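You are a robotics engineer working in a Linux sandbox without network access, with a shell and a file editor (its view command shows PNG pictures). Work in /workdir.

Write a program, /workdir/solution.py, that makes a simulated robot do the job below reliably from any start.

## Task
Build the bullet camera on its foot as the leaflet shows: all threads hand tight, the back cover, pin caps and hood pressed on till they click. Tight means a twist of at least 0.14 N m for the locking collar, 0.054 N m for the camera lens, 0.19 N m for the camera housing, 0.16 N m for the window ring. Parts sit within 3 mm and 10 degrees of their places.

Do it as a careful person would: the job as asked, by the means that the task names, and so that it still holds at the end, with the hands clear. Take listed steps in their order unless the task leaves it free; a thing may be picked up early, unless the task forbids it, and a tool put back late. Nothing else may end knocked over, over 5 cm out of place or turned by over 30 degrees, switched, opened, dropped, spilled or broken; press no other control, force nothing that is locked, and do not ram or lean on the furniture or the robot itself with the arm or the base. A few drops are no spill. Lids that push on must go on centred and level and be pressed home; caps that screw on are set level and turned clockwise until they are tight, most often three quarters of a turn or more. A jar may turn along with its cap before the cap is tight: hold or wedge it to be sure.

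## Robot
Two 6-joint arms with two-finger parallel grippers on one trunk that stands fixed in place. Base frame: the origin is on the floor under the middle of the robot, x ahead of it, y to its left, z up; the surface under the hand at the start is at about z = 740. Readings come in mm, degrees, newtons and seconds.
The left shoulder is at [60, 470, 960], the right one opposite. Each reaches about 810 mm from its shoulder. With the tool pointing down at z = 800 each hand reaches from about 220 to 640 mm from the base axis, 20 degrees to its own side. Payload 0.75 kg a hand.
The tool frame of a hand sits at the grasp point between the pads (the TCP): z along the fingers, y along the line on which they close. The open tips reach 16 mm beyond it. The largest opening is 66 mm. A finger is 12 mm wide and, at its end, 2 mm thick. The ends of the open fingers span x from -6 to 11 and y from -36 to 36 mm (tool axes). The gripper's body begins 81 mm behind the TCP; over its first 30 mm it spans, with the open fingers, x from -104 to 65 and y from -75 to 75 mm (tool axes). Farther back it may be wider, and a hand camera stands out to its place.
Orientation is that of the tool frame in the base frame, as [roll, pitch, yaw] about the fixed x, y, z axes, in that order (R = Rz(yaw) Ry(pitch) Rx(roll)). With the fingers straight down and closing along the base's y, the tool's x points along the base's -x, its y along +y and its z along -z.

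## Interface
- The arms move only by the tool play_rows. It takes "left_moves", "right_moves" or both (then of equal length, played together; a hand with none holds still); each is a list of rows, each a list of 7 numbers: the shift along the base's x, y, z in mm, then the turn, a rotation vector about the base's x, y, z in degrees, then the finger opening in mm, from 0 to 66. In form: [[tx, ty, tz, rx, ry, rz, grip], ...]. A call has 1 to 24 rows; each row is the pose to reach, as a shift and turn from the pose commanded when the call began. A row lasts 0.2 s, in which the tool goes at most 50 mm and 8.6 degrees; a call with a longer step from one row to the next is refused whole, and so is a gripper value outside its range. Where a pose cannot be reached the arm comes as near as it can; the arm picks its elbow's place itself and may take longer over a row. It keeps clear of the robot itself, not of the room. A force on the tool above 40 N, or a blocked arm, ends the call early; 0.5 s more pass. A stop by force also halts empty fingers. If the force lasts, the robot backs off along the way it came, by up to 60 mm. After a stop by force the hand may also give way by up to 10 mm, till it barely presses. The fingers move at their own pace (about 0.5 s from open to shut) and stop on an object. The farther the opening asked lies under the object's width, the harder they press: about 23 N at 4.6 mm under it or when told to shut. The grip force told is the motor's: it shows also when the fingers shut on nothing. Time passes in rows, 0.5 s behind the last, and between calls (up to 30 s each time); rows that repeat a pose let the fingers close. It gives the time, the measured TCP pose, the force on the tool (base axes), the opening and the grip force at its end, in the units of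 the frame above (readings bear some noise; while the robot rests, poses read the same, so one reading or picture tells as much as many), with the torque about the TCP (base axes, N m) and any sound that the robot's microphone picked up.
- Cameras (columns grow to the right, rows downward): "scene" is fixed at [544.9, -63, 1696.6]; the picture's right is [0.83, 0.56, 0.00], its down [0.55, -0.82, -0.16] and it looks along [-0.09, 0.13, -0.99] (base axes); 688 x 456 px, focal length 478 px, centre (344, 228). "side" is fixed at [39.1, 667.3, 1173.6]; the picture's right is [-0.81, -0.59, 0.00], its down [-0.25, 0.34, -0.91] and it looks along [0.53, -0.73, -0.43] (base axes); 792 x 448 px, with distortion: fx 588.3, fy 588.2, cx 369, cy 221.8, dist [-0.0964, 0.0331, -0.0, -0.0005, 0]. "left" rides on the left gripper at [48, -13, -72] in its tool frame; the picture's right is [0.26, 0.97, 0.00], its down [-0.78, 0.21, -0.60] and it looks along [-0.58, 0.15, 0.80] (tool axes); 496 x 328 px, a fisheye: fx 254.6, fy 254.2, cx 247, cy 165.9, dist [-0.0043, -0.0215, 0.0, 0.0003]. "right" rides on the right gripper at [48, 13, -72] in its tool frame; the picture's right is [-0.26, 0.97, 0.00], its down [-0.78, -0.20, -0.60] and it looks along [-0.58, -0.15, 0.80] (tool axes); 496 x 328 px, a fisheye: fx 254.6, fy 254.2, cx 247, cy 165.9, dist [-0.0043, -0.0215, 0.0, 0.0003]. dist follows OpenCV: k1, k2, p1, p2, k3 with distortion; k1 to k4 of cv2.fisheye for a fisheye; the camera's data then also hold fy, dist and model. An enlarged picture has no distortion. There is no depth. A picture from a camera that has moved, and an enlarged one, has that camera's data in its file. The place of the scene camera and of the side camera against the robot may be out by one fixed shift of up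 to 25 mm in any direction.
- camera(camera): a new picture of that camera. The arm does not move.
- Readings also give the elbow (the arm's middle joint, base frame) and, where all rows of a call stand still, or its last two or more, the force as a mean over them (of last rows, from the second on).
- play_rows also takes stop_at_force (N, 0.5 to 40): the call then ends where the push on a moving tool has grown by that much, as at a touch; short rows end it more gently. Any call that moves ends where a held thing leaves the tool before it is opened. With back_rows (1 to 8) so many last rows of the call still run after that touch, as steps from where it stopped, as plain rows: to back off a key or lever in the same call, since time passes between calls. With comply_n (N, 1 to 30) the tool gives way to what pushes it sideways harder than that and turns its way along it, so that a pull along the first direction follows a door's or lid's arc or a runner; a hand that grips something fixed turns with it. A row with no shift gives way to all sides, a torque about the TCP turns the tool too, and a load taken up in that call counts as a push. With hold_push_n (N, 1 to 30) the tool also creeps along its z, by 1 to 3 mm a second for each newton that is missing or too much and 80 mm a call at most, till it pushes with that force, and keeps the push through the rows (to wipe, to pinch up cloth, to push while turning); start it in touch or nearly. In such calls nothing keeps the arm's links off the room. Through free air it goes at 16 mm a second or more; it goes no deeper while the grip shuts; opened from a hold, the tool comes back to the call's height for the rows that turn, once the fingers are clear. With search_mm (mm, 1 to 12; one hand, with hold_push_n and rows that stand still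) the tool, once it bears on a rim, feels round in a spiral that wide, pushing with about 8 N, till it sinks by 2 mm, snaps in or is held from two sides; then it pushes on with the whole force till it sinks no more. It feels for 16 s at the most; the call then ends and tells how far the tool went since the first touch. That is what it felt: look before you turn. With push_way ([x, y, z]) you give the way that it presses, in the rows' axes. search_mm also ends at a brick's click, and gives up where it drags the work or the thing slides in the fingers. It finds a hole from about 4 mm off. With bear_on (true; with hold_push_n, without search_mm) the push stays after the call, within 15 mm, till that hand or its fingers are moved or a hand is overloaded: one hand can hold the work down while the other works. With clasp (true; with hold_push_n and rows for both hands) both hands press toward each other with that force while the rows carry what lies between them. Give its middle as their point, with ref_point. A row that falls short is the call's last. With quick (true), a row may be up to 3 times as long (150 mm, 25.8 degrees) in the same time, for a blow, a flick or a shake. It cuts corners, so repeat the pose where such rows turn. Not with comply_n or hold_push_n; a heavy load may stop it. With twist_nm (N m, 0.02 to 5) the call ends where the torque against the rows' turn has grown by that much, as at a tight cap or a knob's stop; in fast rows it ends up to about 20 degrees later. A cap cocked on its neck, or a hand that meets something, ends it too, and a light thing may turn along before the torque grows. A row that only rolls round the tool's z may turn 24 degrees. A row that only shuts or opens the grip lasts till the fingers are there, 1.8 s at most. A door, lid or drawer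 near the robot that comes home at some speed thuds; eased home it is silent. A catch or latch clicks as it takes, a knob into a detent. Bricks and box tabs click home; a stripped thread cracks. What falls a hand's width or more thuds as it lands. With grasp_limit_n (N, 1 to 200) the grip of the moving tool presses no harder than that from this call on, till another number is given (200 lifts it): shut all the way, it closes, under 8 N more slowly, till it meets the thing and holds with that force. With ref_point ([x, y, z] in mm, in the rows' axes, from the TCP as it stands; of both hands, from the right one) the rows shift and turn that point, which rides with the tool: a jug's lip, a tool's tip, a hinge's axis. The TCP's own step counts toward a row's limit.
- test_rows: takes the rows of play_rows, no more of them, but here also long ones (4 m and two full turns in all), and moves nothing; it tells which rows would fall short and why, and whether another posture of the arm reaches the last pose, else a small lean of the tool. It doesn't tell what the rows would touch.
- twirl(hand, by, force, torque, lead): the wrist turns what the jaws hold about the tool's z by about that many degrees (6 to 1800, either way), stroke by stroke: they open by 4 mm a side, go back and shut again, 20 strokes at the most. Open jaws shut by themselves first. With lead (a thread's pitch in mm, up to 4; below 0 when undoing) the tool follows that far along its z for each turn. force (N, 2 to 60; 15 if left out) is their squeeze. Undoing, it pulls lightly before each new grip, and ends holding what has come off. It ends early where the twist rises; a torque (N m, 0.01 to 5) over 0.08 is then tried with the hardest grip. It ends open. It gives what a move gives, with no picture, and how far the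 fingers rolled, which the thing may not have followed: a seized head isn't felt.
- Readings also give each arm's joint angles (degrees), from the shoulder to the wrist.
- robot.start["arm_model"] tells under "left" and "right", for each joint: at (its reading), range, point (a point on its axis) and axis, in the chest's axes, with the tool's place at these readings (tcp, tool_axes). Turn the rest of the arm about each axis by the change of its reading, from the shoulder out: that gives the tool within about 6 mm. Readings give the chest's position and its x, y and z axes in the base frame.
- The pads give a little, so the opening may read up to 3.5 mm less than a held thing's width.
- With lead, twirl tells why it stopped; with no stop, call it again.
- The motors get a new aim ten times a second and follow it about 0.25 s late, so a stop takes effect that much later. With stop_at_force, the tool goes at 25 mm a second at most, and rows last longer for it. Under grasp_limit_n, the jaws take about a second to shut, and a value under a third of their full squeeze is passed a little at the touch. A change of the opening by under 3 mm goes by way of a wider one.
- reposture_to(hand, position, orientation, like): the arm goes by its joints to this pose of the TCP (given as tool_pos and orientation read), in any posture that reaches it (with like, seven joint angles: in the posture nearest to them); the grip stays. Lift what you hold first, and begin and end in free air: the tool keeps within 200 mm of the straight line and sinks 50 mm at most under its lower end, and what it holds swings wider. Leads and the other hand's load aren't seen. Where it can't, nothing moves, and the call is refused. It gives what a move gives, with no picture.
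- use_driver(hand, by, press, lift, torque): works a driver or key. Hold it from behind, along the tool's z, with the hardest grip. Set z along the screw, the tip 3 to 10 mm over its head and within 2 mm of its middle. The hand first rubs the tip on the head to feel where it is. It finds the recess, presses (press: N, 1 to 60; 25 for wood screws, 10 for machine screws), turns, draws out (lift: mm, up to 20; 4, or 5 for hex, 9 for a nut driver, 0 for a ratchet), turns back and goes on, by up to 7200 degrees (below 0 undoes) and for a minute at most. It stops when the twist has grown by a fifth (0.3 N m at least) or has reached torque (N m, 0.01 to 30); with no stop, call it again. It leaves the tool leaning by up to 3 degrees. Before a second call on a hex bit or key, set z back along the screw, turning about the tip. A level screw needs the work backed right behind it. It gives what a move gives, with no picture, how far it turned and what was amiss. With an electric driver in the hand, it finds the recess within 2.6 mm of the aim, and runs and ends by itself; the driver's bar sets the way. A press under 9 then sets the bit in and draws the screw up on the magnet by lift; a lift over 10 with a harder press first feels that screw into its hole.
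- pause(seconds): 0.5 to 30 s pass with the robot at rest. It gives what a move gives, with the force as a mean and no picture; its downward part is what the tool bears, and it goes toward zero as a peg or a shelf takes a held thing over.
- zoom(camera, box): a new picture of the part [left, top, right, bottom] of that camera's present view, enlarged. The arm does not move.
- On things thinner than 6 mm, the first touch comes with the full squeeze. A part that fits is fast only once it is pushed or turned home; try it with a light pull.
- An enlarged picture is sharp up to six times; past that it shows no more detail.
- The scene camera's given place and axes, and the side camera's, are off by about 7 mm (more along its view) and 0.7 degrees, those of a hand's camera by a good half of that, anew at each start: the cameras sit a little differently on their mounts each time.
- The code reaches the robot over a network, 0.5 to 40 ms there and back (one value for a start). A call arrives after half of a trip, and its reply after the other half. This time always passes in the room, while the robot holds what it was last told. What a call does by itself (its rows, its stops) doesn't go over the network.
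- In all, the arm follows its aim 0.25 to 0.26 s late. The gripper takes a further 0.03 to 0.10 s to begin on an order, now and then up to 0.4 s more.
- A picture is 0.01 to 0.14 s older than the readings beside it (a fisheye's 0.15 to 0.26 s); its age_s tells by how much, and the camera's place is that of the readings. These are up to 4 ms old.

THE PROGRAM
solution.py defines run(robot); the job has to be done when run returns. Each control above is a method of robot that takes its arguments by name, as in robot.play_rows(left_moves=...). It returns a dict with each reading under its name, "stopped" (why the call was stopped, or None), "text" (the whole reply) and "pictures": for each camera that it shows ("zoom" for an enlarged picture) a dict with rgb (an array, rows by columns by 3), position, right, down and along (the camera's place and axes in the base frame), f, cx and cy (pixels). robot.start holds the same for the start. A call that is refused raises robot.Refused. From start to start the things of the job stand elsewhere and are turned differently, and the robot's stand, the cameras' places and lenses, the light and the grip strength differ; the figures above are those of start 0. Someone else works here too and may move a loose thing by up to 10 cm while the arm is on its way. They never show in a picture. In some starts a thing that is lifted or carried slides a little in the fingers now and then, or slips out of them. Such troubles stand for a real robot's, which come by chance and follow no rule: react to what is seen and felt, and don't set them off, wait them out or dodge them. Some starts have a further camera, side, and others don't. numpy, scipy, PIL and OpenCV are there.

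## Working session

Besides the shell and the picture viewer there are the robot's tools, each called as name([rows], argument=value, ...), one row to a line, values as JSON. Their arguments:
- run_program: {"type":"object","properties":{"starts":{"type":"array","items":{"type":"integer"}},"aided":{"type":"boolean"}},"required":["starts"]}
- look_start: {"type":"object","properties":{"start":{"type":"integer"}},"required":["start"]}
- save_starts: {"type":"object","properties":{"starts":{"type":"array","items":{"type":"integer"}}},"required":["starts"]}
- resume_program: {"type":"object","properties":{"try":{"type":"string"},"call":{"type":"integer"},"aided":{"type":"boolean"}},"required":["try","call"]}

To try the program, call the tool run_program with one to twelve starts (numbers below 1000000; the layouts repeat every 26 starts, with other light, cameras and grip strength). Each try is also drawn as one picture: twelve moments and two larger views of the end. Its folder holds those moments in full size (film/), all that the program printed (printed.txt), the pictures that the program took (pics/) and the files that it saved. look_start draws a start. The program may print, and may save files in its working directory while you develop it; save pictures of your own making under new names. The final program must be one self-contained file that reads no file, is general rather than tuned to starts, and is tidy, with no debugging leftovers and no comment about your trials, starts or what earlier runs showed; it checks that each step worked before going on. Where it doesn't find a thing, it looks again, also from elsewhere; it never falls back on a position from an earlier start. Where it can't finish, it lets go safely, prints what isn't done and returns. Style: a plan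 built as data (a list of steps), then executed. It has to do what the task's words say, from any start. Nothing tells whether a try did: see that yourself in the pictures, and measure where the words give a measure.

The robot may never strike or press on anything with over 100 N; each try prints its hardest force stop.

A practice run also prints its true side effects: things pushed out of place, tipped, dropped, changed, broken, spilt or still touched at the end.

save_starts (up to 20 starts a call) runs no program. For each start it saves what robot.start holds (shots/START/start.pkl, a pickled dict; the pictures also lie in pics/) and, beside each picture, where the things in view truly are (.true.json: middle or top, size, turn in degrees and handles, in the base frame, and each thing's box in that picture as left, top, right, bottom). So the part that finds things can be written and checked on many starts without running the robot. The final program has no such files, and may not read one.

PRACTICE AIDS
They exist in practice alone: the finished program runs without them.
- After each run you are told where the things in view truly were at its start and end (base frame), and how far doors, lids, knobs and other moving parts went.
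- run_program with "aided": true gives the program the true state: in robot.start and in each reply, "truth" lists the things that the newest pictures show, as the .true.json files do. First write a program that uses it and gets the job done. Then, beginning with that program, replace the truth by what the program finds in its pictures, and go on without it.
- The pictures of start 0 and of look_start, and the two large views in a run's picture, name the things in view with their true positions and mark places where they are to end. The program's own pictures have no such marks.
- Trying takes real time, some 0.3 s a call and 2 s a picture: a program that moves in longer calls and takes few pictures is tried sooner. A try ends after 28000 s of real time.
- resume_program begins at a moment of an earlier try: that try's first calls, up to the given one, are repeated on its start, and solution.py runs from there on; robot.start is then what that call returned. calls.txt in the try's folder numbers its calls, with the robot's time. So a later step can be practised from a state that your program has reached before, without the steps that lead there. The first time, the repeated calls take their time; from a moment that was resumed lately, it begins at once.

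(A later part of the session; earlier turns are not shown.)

```bash
cd /workdir; cat src/a_maths.py src/b_shapes.py src/c_parts.py
```

```text
"""Build the bullet camera on its foot, in the order of the leaflet.

Lengths are in mm, angles in degrees, poses are 4 x 4 matrices.
"""
import functools
import itertools
from dataclasses import dataclass, field

import cv2
import numpy as np
from scipy.spatial import ConvexHull
from scipy.spatial.transform import Rotation

cv2.setNumThreads(1)


# ---------------------------------------------------------------- poses

UP = np.array([0.0, 0.0, 1.0])
norm = np.linalg.norm


def unit(v):
    v = np.asarray(v, float)
    return v / (norm(v, axis=-1, keepdims=True) + 1e-12)


def rot(vector):
    return cv2.Rodrigues(np.radians(np.asarray(vector, float)))[0]


def rotvec(R):
    return np.degrees(Rotation.from_matrix(R[:3, :3]).as_rotvec())


def pose(p=(0, 0, 0), R=None):
    T = np.eye(4)
    T[:3, 3] = p
    if R is not None:
        T[:3, :3] = R
    return T


def turn(x=0.0, y=0.0, z=0.0):
    return pose(R=rot([x, y, z]))


def lift(z):
    return pose((0, 0, z))


def inv(T):
    return pose(-T[:3, :3].T @ T[:3, 3], T[:3, :3].T)


def apply(T, points):
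    return np.asarray(points, float) @ T[:3, :3].T + T[:3, 3]


def nudged(T, step):
    """T shifted by step[:3] and turned about its own origin by step[3:], both in outer axes."""
    return pose(T[:3, 3] + step[:3], rot(step[3:]) @ T[:3, :3])


def gap(A, B):
    """The step that nudges A into B."""
    return np.r_[B[:3, 3] - A[:3, 3], rotvec(B[:3, :3] @ A[:3, :3].T)]


def swing(a, b):
    """The shortest turn that takes direction a to direction b."""
    axis = np.cross(a, b)
    if norm(axis) < 1e-9:
        axis = np.cross(a, [0.6, 0.8, 0.0]) + np.cross(a, [0.0, 0.0, 0.1])
    return rot(unit(axis) * angle(a, b))


def angle(a, b):
    return float(np.degrees(np.arccos(np.clip(unit(a) @ unit(b), -1, 1))))


def wrap(a, period=360.0):
    return (a + period / 2) % period - period / 2


def yaw_of(T):
    return float(np.degrees(np.arctan2(T[1, 0] - T[0, 1], T[0, 0] + T[1, 1])))
# ---------------------------------------------------------------- shapes

class Shape:
    """A rigid shape: turned profiles and convex blocks, with points along its edges.

    An edge point holds its place, its tangent, the normals of the two faces that meet there,
    whether it shows as a crease (and not only as an outline), and a tag.
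    """

    def __init__(self, step=1.5):
        self.step = step
        self.bands = np.zeros((0, 6))       # x, y, r0, z0, r1, z1
        self.walls = []                     # x, y, r, z0, z1, tag
        self.blocks = []                    # planes n . p + d <= 0
        self.facets = []                    # the blocks' triangles
        self.edges = np.zeros((0, 14))
        self.tags = []

    def _tag(self, name):
        self.tags.append(name)
        return len(self.tags) - 1

    def _add(self, points, tangent, face_a, face_b, crease, name):
        columns = [np.broadcast_to(v, points.shape) for v in (points, tangent, face_a, face_b)]
        marks = np.tile([crease, self._tag(name)], (len(points), 1))
        self.edges = np.vstack([self.edges, np.hstack(columns + [marks])])

    def circle(self, r, z, at=(0, 0), faces=((0, 1), (0, 1)), crease=True):
        count = int(np.clip(2 * np.pi * r / self.step, 16, 120))
        a = np.arange(count) * 2 * np.pi / count
        out = np.c_[np.cos(a), np.sin(a), 0 * a]
        self._add(out * r + [*at, z], np.cross(UP, out), *(out * n[0] + UP * n[1] for n in faces),
                  crease, f"circle {r} {z} {at}")
        return self

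    def line(self, a, b, faces=(UP, UP), crease=True):
        a, b = np.array(a, float), np.array(b, float)
        count = int(np.clip(norm(b - a) / self.step, 3, 100))
        t = (np.arange(count) + 0.5)[:, None] / count
        self._add(a + t * (b - a), unit(b - a), *faces, crease, f"line {a} {b}")
        return self

    def lathe(self, profile, at=(0, 0)):
        """A turned solid. The corners (r, z[, mark]) go up the outside and down the inside.

        The mark "crease" makes a corner show from all sides, "hidden" keeps it and the wall above
        it out of the edges.
        """
        corners = np.array([c[:2] for c in profile], float)
        ahead = np.roll(corners, -1, axis=0)
        normals = unit(np.c_[ahead[:, 1] - corners[:, 1], corners[:, 0] - ahead[:, 0]])
        for i, ((r, z), (r1, z1)) in enumerate(zip(corners, ahead)):
            mark = profile[i][2:]
            if r > 0 or r1 > 0:
                self.bands = np.vstack([self.bands, [*at, r, z, r1, z1]])
            if "hidden" in mark:
                continue
            if r > 0.5:
                self.circle(r, z, at, (normals[i - 1], normals[i]), "crease" in mark)
            if r == r1 and z1 > z + 1.4:
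                self.walls.append((*at, r, z, z1, self._tag(f"wall {r} {z} {at}")))
        return self

    def block(self, corners):
        hull = ConvexHull(np.array(corners, float))
        self.blocks.append(np.unique(hull.equations.round(6), axis=0))
        self.facets.append(hull.points[hull.simplices])
        return self

    def box(self, x, y, z, crease=True, edges=True):
        spans = np.array([sorted(x), sorted(y), sorted(z)], float)
        self.block(list(itertools.product(*spans)))
        for axis, i, j in itertools.product(range(3 if edges else 0), (0, 1), (0, 1)):
            u, v = (axis + 1) % 3, (axis + 2) % 3
            ends = np.zeros((2, 3))
            ends[:, axis], ends[:, u], ends[:, v] = spans[axis], spans[u, i], spans[v, j]
            self.line(*ends, (np.eye(3)[u] * (2 * i - 1), np.eye(3)[v] * (2 * j - 1)), crease)
        return self

    def include(self, other, T):
        """Take in another shape, which stands upright at T."""
        first = len(self.tags)
        self.tags += other.tags
        e = other.edges
        turned = [e[:, i:i + 3] @ T[:3, :3].T for i in (3, 6, 9)]
        self.edges = np.vstack([self.edges, np.hstack([apply(T, e[:, :3]), *turned, e[:, 12:] + (0, first)])])
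        for x, y, r0, z0, r1, z1 in other.bands:
            x, y, z = apply(T, (x, y, 0))
            self.bands = np.vstack([self.bands, (x, y, r0, z0 + z, r1, z1 + z)])
        for x, y, r, z0, z1, tag in other.walls:
            x, y, z = apply(T, (x, y, 0))
            self.walls.append((x, y, r, z0 + z, z1 + z, tag + first))
        self.blocks += [planes @ inv(T) for planes in other.blocks]
        return self

    def surface(self, step, blocks=slice(None)):
        """Points all over the shape, about step apart."""
        points = [np.zeros((0, 3))]
        for x, y, r0, z0, r1, z1 in self.bands:
            for r, z in np.linspace((r0, z0), (r1, z1), int(np.hypot(r1 - r0, z1 - z0) / step) + 2):
                a = np.linspace(0, 2 * np.pi, int(2 * np.pi * r / step) + 4, endpoint=False)
                points.append(np.c_[x + r * np.cos(a), y + r * np.sin(a), z + 0 * a])
        for a, b, c in itertools.chain(*self.facets[blocks]):
            count = int(max(norm(b - a), norm(c - a), norm(c - b)) / step) + 1
            u, v = np.array([(i, j) for i in range(count + 1) for j in range(count + 1 - i)]).T[..., None] / count
            points.append(a + u * (b - a) + v * (c - a))
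        points = np.vstack(points)
        return points[np.unique(np.round(points / (0.6 * step)), axis=0, return_index=True)[1]]

    def outline(self, eye):
        """The edge points that face the eye: places, tangents, outward directions and tags."""
        e = self.edges
        sight = unit(eye - e[:, :3])
        a, b = (sight * e[:, 6:9]).sum(1), (sight * e[:, 9:12]).sum(1)
        front, back = np.maximum(a, b), np.minimum(a, b)
        e = e[(front > 0.08) & ((back < 0) | (e[:, 12] > 0))]
        parts = [np.c_[e[:, :6], unit(e[:, 6:9] + e[:, 9:12]), e[:, 13]]]
        for x, y, r, z0, z1, tag in self.walls:
            d = eye[:2] - (x, y)
            if norm(d) < max(1.1 * r, 0.12 * abs(eye[2] - z0)):
                continue
            count = int(max(2, (z1 - z0) / self.step))
            rows = np.zeros((2, count, 10))
            for row, side in zip(rows, (-1, 1)):
                a = np.arctan2(d[1], d[0]) + side * np.arccos(r / norm(d))
                row[:] = (x + r * np.cos(a), y + r * np.sin(a), 0, 0, 0, 1, np.cos(a), np.sin(a), 0, tag)
                row[:, 2] = z0 + (z1 - z0) * (np.arange(count) + 0.5) / count
            parts.append(rows.reshape(-1, 10))
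        rows = np.vstack(parts)
        return rows[:, :3], rows[:, 3:6], rows[:, 6:9], rows[:, 9].astype(int)

    def hides(self, points, eye):
        """Which of the points this shape hides from the eye."""
        ray = eye - points
        hidden = np.zeros(len(points), bool)
        if len(self.bands):
            x, y, r0, z0, r1, z1 = self.bands.T
            px, py, pz = points[:, :1] - x, points[:, 1:2] - y, points[:, 2:]
            dx, dy, dz = ray[:, :1], ray[:, 1:2], ray[:, 2:] + 1e-9
            flat = z0 == z1
            t = (z0 - pz) / dz
            r = np.hypot(px + t * dx, py + t * dy)
            hit = flat & (t > 0) & (t < 1) & ((r - r0) * (r - r1) < 0)
            slope = (r1 - r0) / np.where(flat, 1, z1 - z0)
            pr, dr = r0 + slope * (pz - z0), slope * dz
            a, b, c = dx * dx + dy * dy - dr * dr + 1e-9, px * dx + py * dy - pr * dr, px * px + py * py - pr * pr
            square = b * b - a * c
            for side in (-1, 1):
                t = (side * np.sqrt(np.abs(square)) - b) / a
                z = pz + t * dz
                hit |= (square > 0) & (t > 0) & (t < 1) & ((z - z0) * (z - z1) < 0)
            hidden |= hit.any(1)
        for planes in self.blocks:
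            height, rate = points @ planes[:, :3].T + planes[:, 3], ray @ planes[:, :3].T + 1e-9
            t = -height / rate
            enter, leave = np.where(rate < 0, t, 0).max(1), np.where(rate > 0, t, 1).min(1)
            hidden |= np.maximum(enter, 0) < np.minimum(leave, 1)
        return hidden
# ---------------------------------------------------------------- the kit
# A part's frame has z along its axis, from its lowest face up. The kit's frame lies on the mat
# under the foot, with x towards the leaflet.

CREASE, HIDDEN = "crease", "hidden"
PINS = ((0, -17), (0, 17))
MAT = (-210, 110), (-300, 300)
TABLE = -10.0


def tube(r, z0, z1, bore=0.0, mark=()):
    return [(bore, z0), (r, z0), (r, z1, *mark), (bore, z1, *mark)]


def foot_shape():
    s = Shape().box((-28, 28), (-28, 28), (0, 7), edges=False)
    s.lathe([(0, 7), (12, 7), (12, 29.7), (9.9, 30, HIDDEN), (9.9, 40.5, HIDDEN), (9.4, 42, CREASE), (0, 42)])
    corners = [(4.3, 6.3, 42), (-4.3, 6.3, 42), (-4.3, -6.3, 42), (4.3, -6.3, 42)]
    for i, at in enumerate(itertools.product((-20, 20), repeat=2)):
        s.circle(2.25, 7.2, at).line(corners[i - 1], corners[i])
    return s


def cover_shape():
    s = Shape().box((-4, 4), (-6, 6), (0, 25))
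    s.lathe([(0, 25), (27.8, 25), (27.8, 25.3, HIDDEN), (28, 25.4), (28, 30, CREASE), (24.7, 30, HIDDEN), (24.7, 39), (23, 41), (0, 41)])
    for at in PINS:
        s.lathe([(0, 41), (1.5, 41), (1.5, 73.5), (0.5, 76), (0, 76)], at)
    return s


def board_shape():
    s = Shape().lathe(tube(22.3, 0, 1.6))
    for at in PINS:
        s.circle(1.95, 1.6, at)
    return s


def power_shape():
    s = board_shape().box((-9, 9), (-7, 7), (1.6, 10.1))
    for x in (-5.7, 5.7):
        s.line((x, -7, 10.3), (x, 7, 10.3))
    return s


def hood_shape():
    s = Shape().lathe([(28.4, 0), (31, 0), (31, 28.5), (25, 28.5, CREASE), (25, 26.3), (28.4, 26.3, HIDDEN)])
    arc = np.radians(np.linspace(-90, 90, 13))
    rim = np.c_[np.cos(arc), np.sin(arc), 0 * arc]
    top = 30 + 17 * rim[:, 0]
    for i in range(12):
        s.block([r * rim[j] + UP * z for r in (29, 30.8) for j in (i, i + 1) for z in (28.5, top[j])])
        out = unit(rim[i] + rim[i + 1])
        s.line(31 * rim[i] + UP * top[i], 31 * rim[i + 1] + UP * top[i + 1], (out, UP), False)
        s.line(29 * rim[i] + UP * top[i], 29 * rim[i + 1] + UP * top[i + 1], (-out, UP), False)
    return s


def kit_shape():
    s = Shape(2.5).box(*MAT, (TABLE, 0), edges=False)
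    corners = [(MAT[0][i], MAT[1][j], 0) for i, j in ((0, 0), (1, 0), (1, 1), (0, 1))]
    for i in range(4):
        s.line(corners[i - 1], corners[i])
    for (x, y), (a, b), height in NESTS:
        s.box((x - a, x + a), (y - b, y + b), (0, height))
    for y in (223, 247):
        s.box((14, 76), (y - 3, y + 3), (0, 8))
    return s


NESTS = (((0, 0), (36.5, 36.5), 7.2), ((20, 125), (10.2, 12.2), 14.0), ((-75, -85), (12.2, 12.2), 5.2))

SHAPES = {
    "kit": kit_shape(),
    "foot": foot_shape(),
    "collar": Shape().lathe([(10.3, 0), (14.9, 0), (14.9, 12, CREASE), (10.3, 12, CREASE)]),
    "cover": cover_shape(),
    "seal": Shape().lathe(tube(28, 0, 4, 25.2)),
    "power": power_shape(),
    "sensor": board_shape().lathe([(6.3, 1.6), (9, 1.6, CREASE), (9, 9.6, CREASE), (7.1, 10, CREASE)]),
    "infrared": board_shape().lathe([(9, 1.6), (12, 1.6, CREASE), (12, 8.6, CREASE), (9, 9, CREASE)]),
    "spacer": Shape(0.8).lathe([(1.9, 0), (4.5, 0), (4.5, 10.7, CREASE), (2.5, 11, HIDDEN), (1.9, 10.3, CREASE)]),
    "cap": Shape(0.8).lathe([(0, 0), (4.5, 0), (4.5, 11.2, CREASE), (3.3, 12.2), (0, 12.2)]),
    "lens": Shape(1).lathe([(0, 0), (5.9, 0), (5.9, 6, HIDDEN), (8, 6), (8, 25), (7, 26), (0, 26)]),
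    "housing": Shape(2).lathe([(25, 0), (28, 0), (28, 54, CREASE), (26, 54, HIDDEN), (25, 53, CREASE)]),
    "window": Shape().lathe([(21, 0), (24.5, 0), (24.5, 7, HIDDEN), (28, 7), (28, 16, CREASE), (21, 16, CREASE)]),
    "hood": hood_shape(),
}
```

```bash
cd /workdir; cat src/d_vision.py src/e_kinematics.py src/f_calibration.py src/g_gripper.py
```

```text
# ---------------------------------------------------------------- fitting shapes to pictures

def camera_pose(picture):
    U, _, V = np.linalg.svd(np.array([picture[k] for k in ("right", "down", "along")]).T)
    return pose(picture["position"], U @ V)


def project(lens, points):
    """Pixels of points that are given in the camera's frame."""
    x, y, z = np.moveaxis(points, -1, 0)
    if lens.get("model") == "fisheye":
        r = np.hypot(x, y) + 1e-9
        a = np.arctan2(r, z)
        scale = a * (1 + sum(k * a ** (2 * i + 2) for i, k in enumerate(lens["dist"]))) / r
    else:
        scale = 1 / np.maximum(z, 1e-3)
    return np.stack([lens["f"] * x * scale + lens["cx"],
                     lens.get("fy", lens["f"]) * y * scale + lens["cy"]], -1) - PIXEL_CENTRE


PIXEL_CENTRE = 0.5


class View:
    """A picture, the pose of its camera, and the shapes (with poses) that may hide things in it."""

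    def __init__(self, picture, T, screens=()):
        self.lens = {k: v for k, v in picture.items() if k != "rgb"}
        self.rgb = picture["rgb"]
        self.T = T
        self.screens = list(screens)
        self.image = cv2.GaussianBlur(np.sqrt(self.rgb.astype(np.float32) + 20) * 20, (0, 0), 0.7)
        self.fields = {}

    def pixels(self, points):
        return project(self.lens, apply(inv(self.T), points))

    def within(self, pixels, margin=3):
        size = np.array(self.rgb.shape[1::-1])
        return ((pixels > margin) & (pixels < size - 1 - margin)).all(-1)

    def scale(self, point):
        """Pixels to a mm at that point."""
        return self.lens["f"] / norm(point - self.T[:3, 3])

    def sample(self, image, pixels):
        flat = pixels.reshape(len(pixels), -1, 2).astype(np.float32)
        values = cv2.remap(image, flat, None, cv2.INTER_LINEAR, borderMode=cv2.BORDER_REPLICATE)
        return values.reshape(*pixels.shape[:-1], -1)

    def field(self, blur):
        """Edge strength by direction (as a doubled angle), spread over about blur pixels."""
        if blur not in self.fields:
            image = cv2.GaussianBlur(self.image, (0, 0), 0.5 * blur)
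            gx, gy = (cv2.Scharr(image, -1, *d) * (np.hypot(0.5 * blur, 1.0) / 12.8) for d in ((1, 0), (0, 1)))
            xx, yy, xy = (gx * gx).sum(2), (gy * gy).sum(2), (gx * gy).sum(2)
            total = xx + yy
            peak = cv2.dilate(total, np.ones((2 * int(1.5 * blur) + 1,) * 2, np.uint8))
            self.fields[blur] = np.dstack([xx - yy, 2 * xy]) / (np.sqrt(total * peak) + 14 ** 2)[..., None]
        return self.fields[blur]

    def edges_of(self, shape, T, others=()):
        """The shape's edge points that show in this picture: places, tangents (shape frame), tags."""
        eye = apply(inv(T), self.T[:3, 3])
        points, tangents, out, tags = shape.outline(eye)
        keep = np.flatnonzero(self.within(self.pixels(apply(T, points))))
        for screen, at in [(shape, T), *others, *self.screens]:
            if len(keep):
                loose = points[keep] + 0.1 * out[keep] + 0.3 * unit(eye - points[keep])
                keep = keep[~screen.hides(apply(inv(at) @ T, loose), apply(inv(at), self.T[:3, 3]))]
        return points[keep], tangents[keep], tags[keep]

    def normals(self, points, tangents):
        pixels = self.pixels(points)
        along = unit(self.pixels(points + 0.05 * tangents) - pixels)
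        return pixels, along[:, ::-1] * (1, -1)

    def offsets(self, pixels, normals, reach):
        """How far along its normal each point has an edge of the picture, and how clear that is."""
        steps = np.arange(-int(reach) - 2, int(reach) + 3, dtype=float)
        sideways = normals[:, ::-1] * (1, -1)
        grid = pixels[:, None] + steps[:, None] * normals[:, None]
        rows = [self.sample(self.image, grid + k * sideways[:, None]) for k in (-1.5, 0, 1.5)]
        profile = sum(rows) / 3
        across = norm(profile[:, 2:] - profile[:, :-2], axis=2)
        lengthwise = norm(rows[2] - rows[0], axis=2)[:, 2:-2] / 1.5
        left, mid, right = across[:, :-2], across[:, 1:-1], across[:, 2:]
        strength = np.maximum(mid - 1.2 * lengthwise, 0) * (mid >= left) * (mid > right)
        clear = strength / (strength + 14) * (strength > 4)
        best = (clear * np.exp(-1.5 * (steps[2:-2] / reach) ** 2)).argmax(1)
        pick = np.arange(len(pixels)), best
        fine = 0.5 * (left - right)[pick] / np.minimum((left - 2 * mid + right)[pick], -1e-6)
        return steps[2:-2][best] + np.clip(fine, -0.5, 0.5), clear[pick]


@dataclass
class Fit:
    T: np.ndarray
    share: float = 0.0                      # of the visible edge points, how many lie on edges
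    count: int = 0
    weight: np.ndarray = None               # information that the pictures give on a nudge of T


def best_shift(view, pixels, normals, reach):
    """The shift in the picture, of reach pixels at most, that lays the points best on edges."""
    blur = 1.5 if reach < 20 else 2.5 if reach < 45 else 4.0
    stride = max(1, len(pixels) // 160)
    pixels, normals = pixels[::stride], normals[::stride]
    ticks = np.arange(-(reach // blur), reach // blur + 1) * blur
    shifts = np.stack(np.meshgrid(ticks, ticks), -1).reshape(-1, 2)
    shifts = shifts[norm(shifts, axis=1) <= reach + 0.1]
    doubled = np.c_[normals[:, 0] ** 2 - normals[:, 1] ** 2, 2 * normals[:, 0] * normals[:, 1]]
    values = (view.sample(view.field(blur), pixels[:, None] + shifts) * doubled[:, None]).sum(2)
    scores = np.maximum(values, -0.2).mean(0) - 0.04 * (norm(shifts, axis=1) / max(reach, 1)) ** 2
    return shifts[scores.argmax()], scores.max()


def fit(shape, views, T, sigma, search=0.0, others=(), prior=None, reaches=(7, 5, 4, 3, 2.5, 2, 2)):
    """Move the shape from pose T till its edges lie on those of the pictures.

    sigma (spreads or a covariance) tells how sure the prior pose (T unless given) is along and about
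    the outer axes; search is how far, in mm, the shape may lie from T across the line of sight.
    """
    prior = T if prior is None else prior
    stiff = np.linalg.inv(sigma if np.ndim(sigma) == 2 else np.diag(np.square(sigma)))
    result = Fit(T, weight=np.zeros((6, 6)))
    for i, reach in enumerate((None,) * (search > 0) + tuple(reaches)):
        if i < 2 or i % 3 == 0:
            seen = [(view, *view.edges_of(shape, T, others)[:2]) for view in views]
            seen = [entry for entry in seen if len(entry[1]) >= 6]
            if not seen:
                return Fit(T, weight=np.zeros((6, 6)))
        weight, pull, good, count = np.zeros((6, 6)), np.zeros(6), 0.0, 0
        for view, points, tangents in seen:
            points = apply(T, points)
            pixels, normals = view.normals(points, tangents @ T[:3, :3].T)
            if reach is None:
                shift, _ = best_shift(view, pixels, normals, min(90, search * view.scale(points.mean(0))))
                offsets, trust = normals @ shift, np.full(len(points), 0.3)
            else:
                offsets, clear = view.offsets(pixels, normals, reach)
                trust = clear / (1 + (offsets / (0.35 * reach)) ** 2) ** 2 / (0.5 * reach) ** 2
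                good += ((clear > 0) & (np.abs(offsets) < 1.3)).sum()
            slope = np.stack([((view.pixels(points + 0.01 * e) - pixels) * normals).sum(1) * 100
                              for e in np.eye(3)], 1)
            J = np.c_[slope, np.radians(np.cross(points - T[:3, 3], slope))]
            trust = trust * min(1.0, 150 / len(points)) * 2
            weight += J.T @ (J * trust[:, None])
            pull += J.T @ (offsets * trust)
            count += len(points)
        T = nudged(T, np.linalg.solve(weight + stiff, pull + stiff @ gap(T, prior)))
        result = Fit(T, good / count, count, weight)
    return result
# ---------------------------------------------------------------- kinematics

ELBOW_OFFSET, LINK, WRIST = 59.55, 300.0, 199.45
UPPER = float(np.hypot(ELBOW_OFFSET, LINK))
LOWEST = np.array([-170, -95, 24, -150, 12, -168])
HIGHEST = np.array([170, 68, 150, 150, 120, 168])


def hinge(axis, degrees):
    c, s = np.cos(np.radians(degrees)), np.sin(np.radians(degrees))
    R = np.zeros(np.shape(degrees) + (3, 3))
    i, j = (axis + 1) % 3, (axis + 2) % 3
    R[..., axis, axis], R[..., i, i], R[..., j, j], R[..., j, i], R[..., i, j] = 1, c, c, s, -s
    return R


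def forward(q, side):
    """Tool pose, joint axes and joint places, from the shoulder; side is 1 left and -1 right."""
    q = np.asarray(q, float)
    R, p = np.eye(3), np.zeros(q.shape[:-1] + (3,))
    axes, places = [], []
    links = (0, 0, 0), (ELBOW_OFFSET, 0, LINK), (0, 0, LINK), (0, 0, 0), (0, 0, 0), (0, 0, WRIST)
    for i, (axis, link) in enumerate(zip((2, 1, 1, 2, 1, 2), links)):
        sense = -side if axis == 2 else 1
        R = R @ hinge(axis, sense * q[..., i])
        axes.append(sense * R[..., axis])
        places.append(p)
        p = p + R @ np.array(link, float)
    T = np.zeros(q.shape[:-1] + (4, 4))
    T[..., :3, :3], T[..., :3, 3], T[..., 3, 3] = R, p, 1
    return T, np.stack(axes, -2), np.stack(places, -2)


def inverse(T, side):
    """Joint angles for tool poses; a pose out of reach gets a straight elbow."""
    wrist = T[..., :3, 3] - WRIST * T[..., :3, 2]
    heading = np.degrees(np.arctan2(wrist[..., 1], wrist[..., 0]))
    bend = np.arccos(np.clip(((wrist ** 2).sum(-1) - UPPER ** 2 - LINK ** 2) / (2 * UPPER * LINK), -1, 1))
    lean = (np.arctan2(norm(wrist[..., :2], axis=-1), wrist[..., 2])
            - np.arctan2(LINK * np.sin(bend), UPPER + LINK * np.cos(bend)))
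    crook = np.arctan2(ELBOW_OFFSET, LINK)
    M = np.swapaxes(hinge(2, heading) @ hinge(1, np.degrees(lean + bend)), -1, -2) @ T[..., :3, :3]
    return np.degrees(np.stack([
        -side * np.radians(heading), lean - crook, bend + crook,
        -side * np.arctan2(M[..., 1, 2], M[..., 0, 2]), np.arccos(np.clip(M[..., 2, 2], -1, 1)),
        -side * np.arctan2(M[..., 2, 1], -M[..., 2, 0])], -1))


def loads(q, side):
    """Rough torque of the arm's own weight on each joint, N m."""
    T, axes, places = forward(q, side)
    masses = ((2, 0.8, 0.7 * places[..., 2, :]), (3, 0.7, 0.4 * places[..., 2, :] + 0.6 * places[..., 3, :]),
              (6, 0.8, T[..., :3, 3] - 125 * T[..., :3, 2]))
    return sum((np.arange(6) < joints) * (axes * np.cross(at[..., None, :] - places, -0.00981 * kg * UP)).sum(-1)
               for joints, kg, at in masses)


def tool_pose(point, yaw, tilt, roll=0.0):
    """Fingers down, leaning by tilt towards yaw; at roll 0 the camera is on the side they come from."""
    return pose(point) @ turn(z=yaw) @ turn(y=180 - tilt) @ turn(z=roll)
# ---------------------------------------------------------------- where a hand truly is

def cross_matrix(v):
    return np.cross(np.eye(3), v)


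def carried(offset):
    """Turns a nudge about one origin into the same nudge about an origin that lies offset from it."""
    A = np.eye(6)
    A[:3, 3:] = -np.radians(cross_matrix(offset))
    return A


def locate(view, shape, doubt, search=0.0, reaches=(7, 5, 4, 3, 2.5, 2, 2)):
    """The pose of the view's camera, from a shape that stands at the origin of the view's frame."""
    A = carried(-view.T[:3, 3])
    found = fit(shape, [view], pose(), A @ doubt @ A.T, search, reaches=reaches)
    return Fit(inv(found.T) @ view.T, found.share, found.count, A.T @ found.weight @ A)


class Calibration:
    """Maps joint readings to true poses in the kit's frame, and learns from what the camera sees.

    The errors are: joint offsets, joint flex under load, the shoulder's place, the camera's mount.
    """

    SPREAD = np.array([1.2, 0.8, 0.8, 2.5, 2.0, 2.0] + [0.01, 0.06, 0.1, 0.4, 0.4, 0.01]
                      + [12, 12, 6, 0.6, 0.6, 1.5] + [4, 4, 6, 0.5, 0.5, 0.5])
    UNMODELLED = np.diag([0.35, 0.35, 0.35, 0.1, 0.1, 0.1]) ** 2

    def __init__(self, side, shoulder, mount):
        self.side, self.shoulder, self.mount0 = side, shoulder, mount
        self.errors = np.zeros(24)
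        self.covariance = np.diag(self.SPREAD ** 2)
        self.sightings = []
        self.mounts_seen = []

    @property
    def base(self):
        return nudged(self.shoulder, self.errors[12:18])

    @property
    def mount(self):
        return nudged(self.mount0, self.errors[18:])

    def bend(self, q):
        return self.errors[:6] + self.errors[6:12] * loads(q, self.side)

    def tool(self, q):
        return self.base @ forward(q + self.bend(q), self.side)[0]

    def joints(self, T):
        q = inverse(inv(self.base) @ T, self.side)
        return q - self.bend(q - self.errors[:6])

    def camera(self, q):
        """The camera's pose and how it moves with each error."""
        T, axes, places = forward(q + self.bend(q), self.side)
        base = self.base
        T, axes, places = base @ T, axes @ base[:3, :3].T, apply(base, places)
        C = T @ self.mount
        joints = np.c_[np.radians(np.cross(axes, C[:3, 3] - places)), axes].T
        return C, np.hstack([joints, joints * loads(q, self.side), carried(C[:3, 3] - base[:3, 3]),
                             np.kron(np.eye(2), T[:3, :3])])

    def doubt(self, q):
        J = self.camera(q)[1]
        return J @ self.covariance @ J.T + self.UNMODELLED

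    def learn(self, q=None, C=None, weight=None):
        """Take in a camera pose that was seen at readings q, and solve again."""
        if q is not None:
            weight = np.linalg.inv(np.linalg.inv(weight + 1e-6 * np.eye(6)) + self.UNMODELLED)
            self.sightings = self.sightings[:12] + self.sightings[12:][-24:] + [(q, C, weight)]
        for _ in range(3 if len(self.sightings) < 6 else 1):
            stiff, pull = np.diag(self.SPREAD ** -2.0), -self.errors / self.SPREAD ** 2
            for mount, weight in self.mounts_seen:
                stiff[18:, 18:] += weight
                pull[18:] += weight @ gap(self.mount, mount)
            for i, (q, seen, weight) in enumerate(self.sightings):
                C, J = self.camera(q)
                miss = gap(C, seen)
                if i < len(self.sightings) - 1:
                    weight = weight / (1 + miss @ weight @ miss / 25)
                stiff += J.T @ weight @ J
                pull += J.T @ weight @ miss
            self.covariance = np.linalg.inv(stiff)
            self.errors = self.errors + self.covariance @ pull
# ---------------------------------------------------------------- the gripper, in its tool frame

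GRIP = np.array([3.8, 0.0, 12.5])           # where the pads take hold
WIDEST = 66.0


@functools.lru_cache(None)
def gripper_shape(opening, padding=0.0):
    s = Shape()
    for side in (-1, 1):
        tip = itertools.product((-1.1 - padding, 8.7 + padding), (-padding, 2 + padding), [15 + padding])
        root = itertools.product((-17 - padding, 18 + padding), (4.4 - padding, 21.4 + padding), [-30])
        s.block([(x, side * (opening / 2 + y), z) for x, y, z in (*tip, *root)])
    for side in (-1, 1):
        s.box((-26, 30), side * (opening / 2 + np.array([4, 28])), (-75, -30), edges=False)
    s.box((-30, 20), (-77, 77), (-100, -72), edges=False)
    if not padding:
        s.box((20, 66), (-25, 25), (-110, -64), edges=False)
        s.box((-115, -25), (-25, 25), (-140, -95), edges=False)
        s.box((-32, 32), (-35, 35), (-260, -100), edges=False)
    return s


def finger_edges(opening):
    s = Shape(1.2)
    seen = (unit((1, 0, -1)),) * 2
    for side in (-1, 1):
        for a, b in (((-1.1, 0, 15), (-16.95, 4.47, -30)), ((-1.1, 0, 15), (8.7, 0, 15)),
                     ((8.7, 1.97, 15), (18.02, 21.35, -30))):
            s.line(*((x, side * (opening / 2 + y), z) for x, y, z in (a, b)), seen)
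    return s


def grasp_pose(height, yaw, tilt):
    """The tool's pose in the frame of a part that it holds at that height of its axis."""
    return tool_pose((0, 0, height), yaw, tilt) @ pose(-GRIP)


@functools.lru_cache(None)
def gripper_points(opening):
    """Points on the fingers, and points on the rest of the gripper."""
    shape = gripper_shape(opening)
    tips = np.vstack(shape.facets[:2]).reshape(-1, 3)
    return np.vstack([np.unique(tips, axis=0), shape.surface(5, slice(2))]), shape.surface(14, slice(2, None))
```

```bash
cd /workdir; cat src/h_arm.py src/i_bench.py src/j_planning.py src/k_handling.py
```

```text
# ---------------------------------------------------------------- one arm

PLAY = np.array([0.31, 0.88, 0.45, 0.14, 0.11, 0.29])   # how far friction lets each joint trail its aim
DROOP = np.array([0, 0.165, 0.19, 0.5, 0.5, 0])         # degrees of sag for each N m
SPREAD, DOUBT, EFFORT, GAIN = 0.6, 0.1 * PLAY, 0.05, 0.35
CHANCE = np.vstack([np.zeros(6), np.random.default_rng(0).normal(size=(400, 6))])


class Trouble(Exception):
    """A step did not work out."""


class Arm:
    """Moves one arm in the kit's frame, allowing for the sag and the play of its joints."""

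    def __init__(self, robot, hand):
        self.robot, self.hand, self.side = robot, hand, 1 if hand == "left" else -1
        self.shoulder = pose((60, 470 * self.side, 960))
        self.note(robot.start)
        self.lens = robot.start["pictures"][hand]
        self.mount0 = inv(self.read) @ inv(self.shoulder) @ camera_pose(self.lens)
        self.model = Calibration(self.side, self.shoulder, self.mount0)
        self.command = forward(self.q - self.sag(self.q), self.side)[0]
        self.opening = WIDEST
        self.held, self.hold = None, None   # the part in the fingers, and its pose in the tool's frame

    def note(self, reply):
        self.reply = reply
        R = Rotation.from_euler("xyz", self.reading("orientation"), degrees=True).as_matrix()
        self.read = inv(self.shoulder) @ pose(self.reading("tool_pos"), R)
        self.q = inverse(self.read, self.side)
        self.joints = self.reading("joint angles")[[0, 1, 3, 4, 5, 6]]
        self.width = float(self.reading("grip_width"))

    def reading(self, name):
        return np.array(self.reply[f"{self.hand}_{name}"], float)

    def sag(self, q):
        return DROOP * loads(q, self.side)

    @property
    def T(self):
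        return self.model.tool(self.q)

    @property
    def lead(self):
        """How far each joint's aim is ahead of the joint, its sag aside."""
        return inverse(self.command, self.side) - self.joints + self.sag(self.joints)

    def assume(self, lead):
        """Take these for the joints' leads, and the command that goes with them for the present one."""
        self.command = forward(self.joints - self.sag(self.joints) + lead, self.side)[0]

    def play(self, commands, openings=None, **options):
        """Play commanded poses (from the shoulder) as rows; returns why it was stopped, if it was."""
        openings = [self.opening] * len(commands) if openings is None else openings
        for first in range(0, len(commands), 20):
            part = slice(first, first + 20)
            rows = [[*map(float, gap(self.command, T)), float(opening)]
                    for T, opening in zip(commands[part], openings[part])]
            self.note(self.robot.play_rows(**{f"{self.hand}_moves": rows}, **options))
            self.command, self.opening = commands[part][-1], openings[part][-1]
            if self.reply["stopped"]:
                self.assume(np.zeros(6))
                return self.reply["stopped"]
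        return None

    def shift(self, *steps, **options):
        """Rows that only shift, each given from the present command in the kit's axes."""
        return self.play([pose(self.model.base[:3, :3].T @ step) @ self.command for step in steps], **options)

    def grip(self, opening, **options):
        return self.play([self.command], [opening], **options)

    def aims(self, path, lead):
        """Commands that take the joints along a path, each pulled through its play; and the last leads."""
        aims = []
        for before, q in zip([self.q, *path], path):
            lead = np.clip(lead + 6 * (q - before), -PLAY, PLAY)
            aims.append(q - self.sag(q) + lead)
        return list(forward(np.array(aims), self.side)[0]), lead

    def follow(self, path, pace=1.0):
        """Go through free air along a path of joint readings, gathering speed and losing it gently."""
        path = np.array([self.q, *path])
        dense = np.vstack([np.linspace(a, b, 12, endpoint=False) for a, b in zip(path, path[1:])] + [path[-1:]])
        poses = forward(dense, self.side)[0]
        steps = np.array([gap(A, B) for A, B in zip(poses, poses[1:])])
        lengths = np.maximum(norm(steps[:, :3], axis=1) / 34, norm(steps[:, 3:], axis=1) / 6.5)
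        way = np.r_[0, np.cumsum(lengths + 1e-9)]
        count = int(np.ceil(way[-1] / pace)) + 2
        speed = np.minimum(np.minimum(np.arange(1, count + 1), np.arange(count, 0, -1)), 3)
        marks = np.cumsum(speed) / speed.sum() * way[-1]
        rows = np.stack([np.interp(marks, way, joint) for joint in dense.T], 1)
        commands, lead = self.aims(list(rows), np.clip(self.lead, -PLAY, PLAY))
        stopped = self.play(commands)
        if not stopped:
            self.assume(np.where(np.abs(lead) < PLAY, np.clip(self.lead, -PLAY, PLAY), lead))
        return stopped

    def glide(self, goal, pace=1.0):
        """Go through free air on a straight line."""
        start = self.T
        step = gap(start, goal)
        count = int(norm(step[:3]) / 8) + 1
        return self.follow([self.model.joints(nudged(start, step * (i + 1) / count)) for i in range(count)], pace)

    def miss(self, goal, point=GRIP):
        return goal - apply(self.T, point)

    def nudge(self, goal, point=GRIP, upright=0.3, free=True):
        """One small shift, chosen so that with the joints' play a point of the tool comes nearest the goal."""
        T, axes, places = forward(self.q, self.side)
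        moves = np.radians(np.cross(axes, apply(T, point) - places)) @ self.model.base[:3, :3].T
        per_mm = np.linalg.inv(np.c_[moves, axes])[:3]
        leads = self.lead + SPREAD * (CHANCE[:32, :3] @ per_mm) + CHANCE[32:64] * DOUBT
        best = miss = self.miss(goal, point)
        for spread in (5, 2, 0.7, 0.25):
            shifts = best + spread * CHANCE[:, :3] * (1, 1, 2)
            pulled = leads + (shifts @ per_mm)[:, None]
            moved = pulled - np.clip(pulled, -PLAY, PLAY)
            costs = np.square((moved @ moves - miss) * (1, 1, upright)).sum(2).mean(1)
            best = shifts[(costs + EFFORT * np.square(moved).sum(2).mean(1) + 0.0005 * np.square(shifts).sum(1)).argmin()]
        before = self.joints
        self.shift(best, best)
        if free:
            moved, lead = self.joints - before, self.lead
            self.assume(lead + GAIN * (np.where(np.abs(moved) > 0.15, np.sign(moved) * PLAY, np.clip(lead, -PLAY, PLAY)) - lead))
        return self.miss(goal, point)

    def settle(self, goal, point=GRIP, across=0.4, along=1.0, tries=10):
        """Nudge till the point is that near the goal, sideways and in height."""
        miss = self.miss(goal, point)
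        for i in range(tries):
            if norm(miss[:2]) < across * (1 + 0.1 * i) and abs(miss[2]) < along * (1 + 0.1 * i):
                break
            miss = self.nudge(goal, point, min(1.0, across / along))
        return miss

    def view(self, around=None, size=40.0):
        """A picture of the hand's camera, enlarged round a point of the kit's frame if one is given."""
        if around is None:
            picture = self.robot.camera(camera=self.hand)["pictures"][self.hand]
        else:
            lens = self.lens
            point = apply(inv(self.T @ self.model.mount), around)
            limits = np.array(lens["rgb"].shape[1::-1])
            half = float(np.clip(lens["f"] * size / norm(point), 28, limits.min() / 2))
            middle = np.clip(project(lens, point), half, limits - half)
            box = [float(v) for v in (*(middle - half), *(middle + half))]
            picture = self.robot.zoom(camera=self.hand, box=box)["pictures"]["zoom"]
        self.read = inv(self.shoulder) @ camera_pose(picture) @ inv(self.mount0)
        self.q = inverse(self.read, self.side)
        view = View(picture, self.T @ self.model.mount, [(gripper_shape(round(self.width), 0.8), self.T)])
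        view.q, view.width = self.q, self.width
        return view

    def sight_fingers(self):
        """Learn from the fingers' edges how the camera sits on the gripper."""
        view = self.view(apply(self.T, (0, 0, -2)), 50)
        view.screens, shape, mount = [], finger_edges(self.width), self.model.mount
        doubt = self.model.covariance[18:, 18:] + np.diag([1, 1, 1, 0.1, 0.1, 0.1]) ** 2
        found = []
        for depth in (0, -5, 5, -10, 10):
            view.T = mount @ lift(depth)
            found.append(locate(view, shape, doubt, 14, (12, 9, 6, 4, 3, 2.5, 2, 2)))
            if found[-1].share > 0.8:
                break
        best = max(found, key=lambda f: f.share)
        if best.share > 0.55:
            self.model.mounts_seen.append((best.T, best.weight / 2))
            self.model.learn()
        return best
# ---------------------------------------------------------------- what lies on the table

@dataclass(frozen=True)
class Kind:
    height: float                           # where on its axis the fingers take it
    width: float                            # how wide it is there
    symmetry: int = 0                       # in how many turns it fits; 0 for any
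    squeeze: float = 200.0


KINDS = {
    "collar": Kind(7, 29.8), "cover": Kind(37, 49.4, 2), "seal": Kind(1, 56),
    "power": Kind(-0.5, 44.6, 1), "sensor": Kind(-0.5, 44.6, 1), "infrared": Kind(-0.5, 44.6, 1),
    "spacer": Kind(7, 9), "cap": Kind(9, 9), "lens": Kind(21, 16),
    "housing": Kind(42, 56), "window": Kind(12, 56), "hood": Kind(20, 62, 1),
}


@dataclass(eq=False)
class Part:
    kind: str
    T: np.ndarray
    fitted: bool = False

    @property
    def shape(self):
        return SHAPES[self.kind]

    @property
    def middle(self):
        return apply(self.T, cloud(self.kind).mean(0))


@functools.lru_cache(None)
def cloud(kind, step=1.2):
    return SHAPES[kind].surface(step, slice(1, None) if kind == "kit" else slice(None))


class Terrain:
    """The height of everything on the table, on a 1 mm grid in the kit's frame."""

    CORNER, SIZE = np.array([-420, -620]), np.array([800, 1240])
    MARGINS = (1, 3, 6, 12)

    def __init__(self, parts, clutter=None):
        self.heights = np.full(self.SIZE, TABLE, np.float32) if clutter is None else clutter.copy()
        (x0, y0), (x1, y1) = np.transpose(MAT) - self.CORNER
        self.heights[x0:x1 + 1, y0:y1 + 1] = 0
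        for points in [cloud("kit")] + [apply(part.T, cloud(part.kind)) for part in parts]:
            np.maximum.at(self.heights, self.cells(points), points[:, 2])
        self.widened = {}

    def cells(self, points):
        cells = np.clip(np.rint(points[..., :2] - self.CORNER).astype(int), 0, self.SIZE - 1)
        return cells[..., 0], cells[..., 1]

    def above(self, points, margin):
        """How high the points are over all that lies within margin of them."""
        if margin not in self.widened:
            disc = cv2.getStructuringElement(cv2.MORPH_ELLIPSE, (2 * margin + 1,) * 2)
            self.widened[margin] = cv2.dilate(self.heights, disc)
        return points[..., 2] - self.widened[margin][self.cells(points)]

    def room(self, poses, opening):
        """For each tool pose: the widest of the margins that the gripper keeps, or 0."""
        fingers, body = (points @ np.swapaxes(poses[:, :3, :3], 1, 2) + poses[:, None, :3, 3]
                         for points in gripper_points(opening))
        room = np.zeros(len(poses))
        for margin in self.MARGINS:
            wide = max(6, margin)
            free = (self.above(fingers, margin).min(1) > 0.4) & (self.above(body, wide).min(1) > 2 + margin / 2)
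            room[free] = margin
        return room
# ---------------------------------------------------------------- choosing grasps

TILTS, YAWS = np.arange(-55, 126, 5), np.arange(0, 360, 10)
TURNS = np.array([[grasp_pose(0, yaw, tilt) for yaw in YAWS] for tilt in TILTS])


def strain(arm, poses):
    """How awkward tool poses are for an arm; infinite where it cannot take them."""
    q = arm.model.joints(poses)
    spare = np.minimum(q - LOWEST, HIGHEST - q)
    cost = (np.maximum(1 - spare / (22, 22, 22, 70, 25, 30), 0) ** 2 * (3, 3, 4, 4, 4, 3)).sum(-1)
    return np.where((spare > 4).all(-1), cost + (q[..., 3] / 70) ** 2, np.inf)


def grasps(kind):
    """Tool poses in the part's frame, by tilt and yaw; the fingertips stay above a standing part's foot."""
    tilts = np.radians(TILTS)
    lowest = np.where(abs(TILTS) < 60, 2.5 * np.cos(tilts) + 4.9 * abs(np.sin(tilts)) + 1.6, 0)
    heights = np.maximum(KINDS[kind].height, lowest if KINDS[kind].height > 3 else -99 + lowest)
    return np.array([lift(height) for height in heights])[:, None] @ TURNS


def opening_for(kind, spare=12):
    return int(min(WIDEST, round(KINDS[kind].width + spare)))


def hold_costs(arms, kind, T, terrain, rise, opening):
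    """For each arm, tilt and yaw: the cost of holding a part at T, and of rising from there."""
    poses = T @ grasps(kind)
    costs = np.array([np.maximum(strain(arm, poses), 0.5 * strain(arm, lift(rise) @ poses)) for arm in arms])
    lean = np.degrees(np.arccos(np.clip(-poses[..., 2, 2], -1, 1)))
    costs += np.where(lean < 58, (lean / 35) ** 2, np.inf)
    possible = np.isfinite(costs).any(0)
    room = terrain.room(poses[possible], opening)
    costs[:, possible] += np.where(room > 0, np.interp(room, Terrain.MARGINS, (7, 2, 0.6, 0)), np.inf)
    return costs


def folded(costs, symmetry):
    """Costs by the grasp that matters, when turns that leave the part the same count as one."""
    if symmetry == 0:
        return np.broadcast_to(costs.min(-1, keepdims=True), costs.shape)
    return np.min([np.roll(costs, i * len(YAWS) // symmetry, -1) for i in range(symmetry)], 0)


def cheapest_leg(start, end, symmetry):
    """Cost, arm, tilt and the two yaws (as indices) of the best way to carry between two cost tables."""
    total = start + folded(end, symmetry)
    arm, tilt, yaw = np.unravel_index(total.argmin(), total.shape)
    period = len(YAWS) // symmetry if symmetry else 1
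    options = np.arange(yaw % period, len(YAWS), period)
    return total[arm, tilt, yaw], arm, tilt, yaw, options[end[arm, tilt, options].argmin()]


def within_reach(arm, T):
    """T, drawn in towards the shoulder if the arm would be stretched too far."""
    for _ in range(40):
        if arm.model.joints(T)[2] > LOWEST[2] + 4:
            break
        T = pose(4 * unit((arm.model.base - T)[:3, 3] * (1, 1, 0))) @ T
    return T


def route(arm, goal, terrain, load):
    """Joint readings along the lowest way to a tool pose that passes well over everything."""
    points = np.vstack([*gripper_points(int(arm.opening)), load])[::3]
    ends = arm.T, goal
    for level in np.arange(min(T[2, 3] for T in ends), 300, 25):
        first, last = (arm.model.joints(within_reach(arm, lift(max(0, level - T[2, 3])) @ T)) for T in ends)
        path = np.linspace(first, last, 14)
        poses = arm.model.tool(path)
        swept = points @ np.swapaxes(poses[:, :3, :3], 1, 2) + poses[:, None, :3, 3]
        heights = terrain.above(swept, 12).min(1)
        away = np.minimum(*(norm(poses[:, :2, 3] - T[:2, 3], axis=1) for T in ends))
        if (heights > np.minimum(25, 0.4 * away + min(8, heights[[0, -1]].min()) - 1)).all():
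            break
    return [first, last, arm.model.joints(goal)]
# ---------------------------------------------------------------- handling parts

def spread(sigmas, T, about):
    """Covariance of a nudge of T, from spreads along and about the axes of another pose."""
    A = carried(T[:3, 3] - about[:3, 3]) @ np.kron(np.eye(2), about[:3, :3])
    return A @ np.diag(np.square(sigmas)) @ A.T


class Bench:
    """The two arms and what is known of the things before them."""

    def __init__(self, robot):
        self.robot = robot
        self.arms = [Arm(robot, hand) for hand in ("left", "right")]
        self.parts = []
        self.clutter = None

    def resting(self, *without):
        return [p for p in self.parts if p not in without and all(p is not arm.held for arm in self.arms)]

    def terrain(self, *without):
        return Terrain(self.resting(*without), self.clutter)

    def screens(self, part, reach=110):
        """What may hide that part."""
        for arm in self.arms:
            if arm.held:
                arm.held.T = arm.T @ arm.hold
        return [(p.shape, p.T) for p in self.parts if p is not part and norm(p.middle - part.middle) < reach]

    def travel(self, arm, goal):
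        load = apply(arm.hold, cloud(arm.held.kind, 4)) if arm.held else np.zeros((0, 3))
        if arm.follow(route(arm, goal, self.terrain(), load)):
            raise Trouble("the arm was stopped on its way")

    def look_at(self, arm, part):
        arm.shift(np.zeros(3))
        return arm.view(part.middle, 12 + 0.6 * np.ptp(cloud(part.kind), axis=0).max())

    def measure(self, part, views, sigma, search):
        return fit(part.shape, views, part.T, sigma, search, self.screens(part))

    def measure_held(self, arm, view, search=2.0):
        part = arm.held
        part.T = arm.T @ arm.hold
        found = self.measure(part, [view], spread((0.8, 0.2, 0.8, 1, 4, 1), part.T, arm.T @ pose(GRIP)), search)
        arm.hold = inv(arm.T) @ found.T
        return found
```

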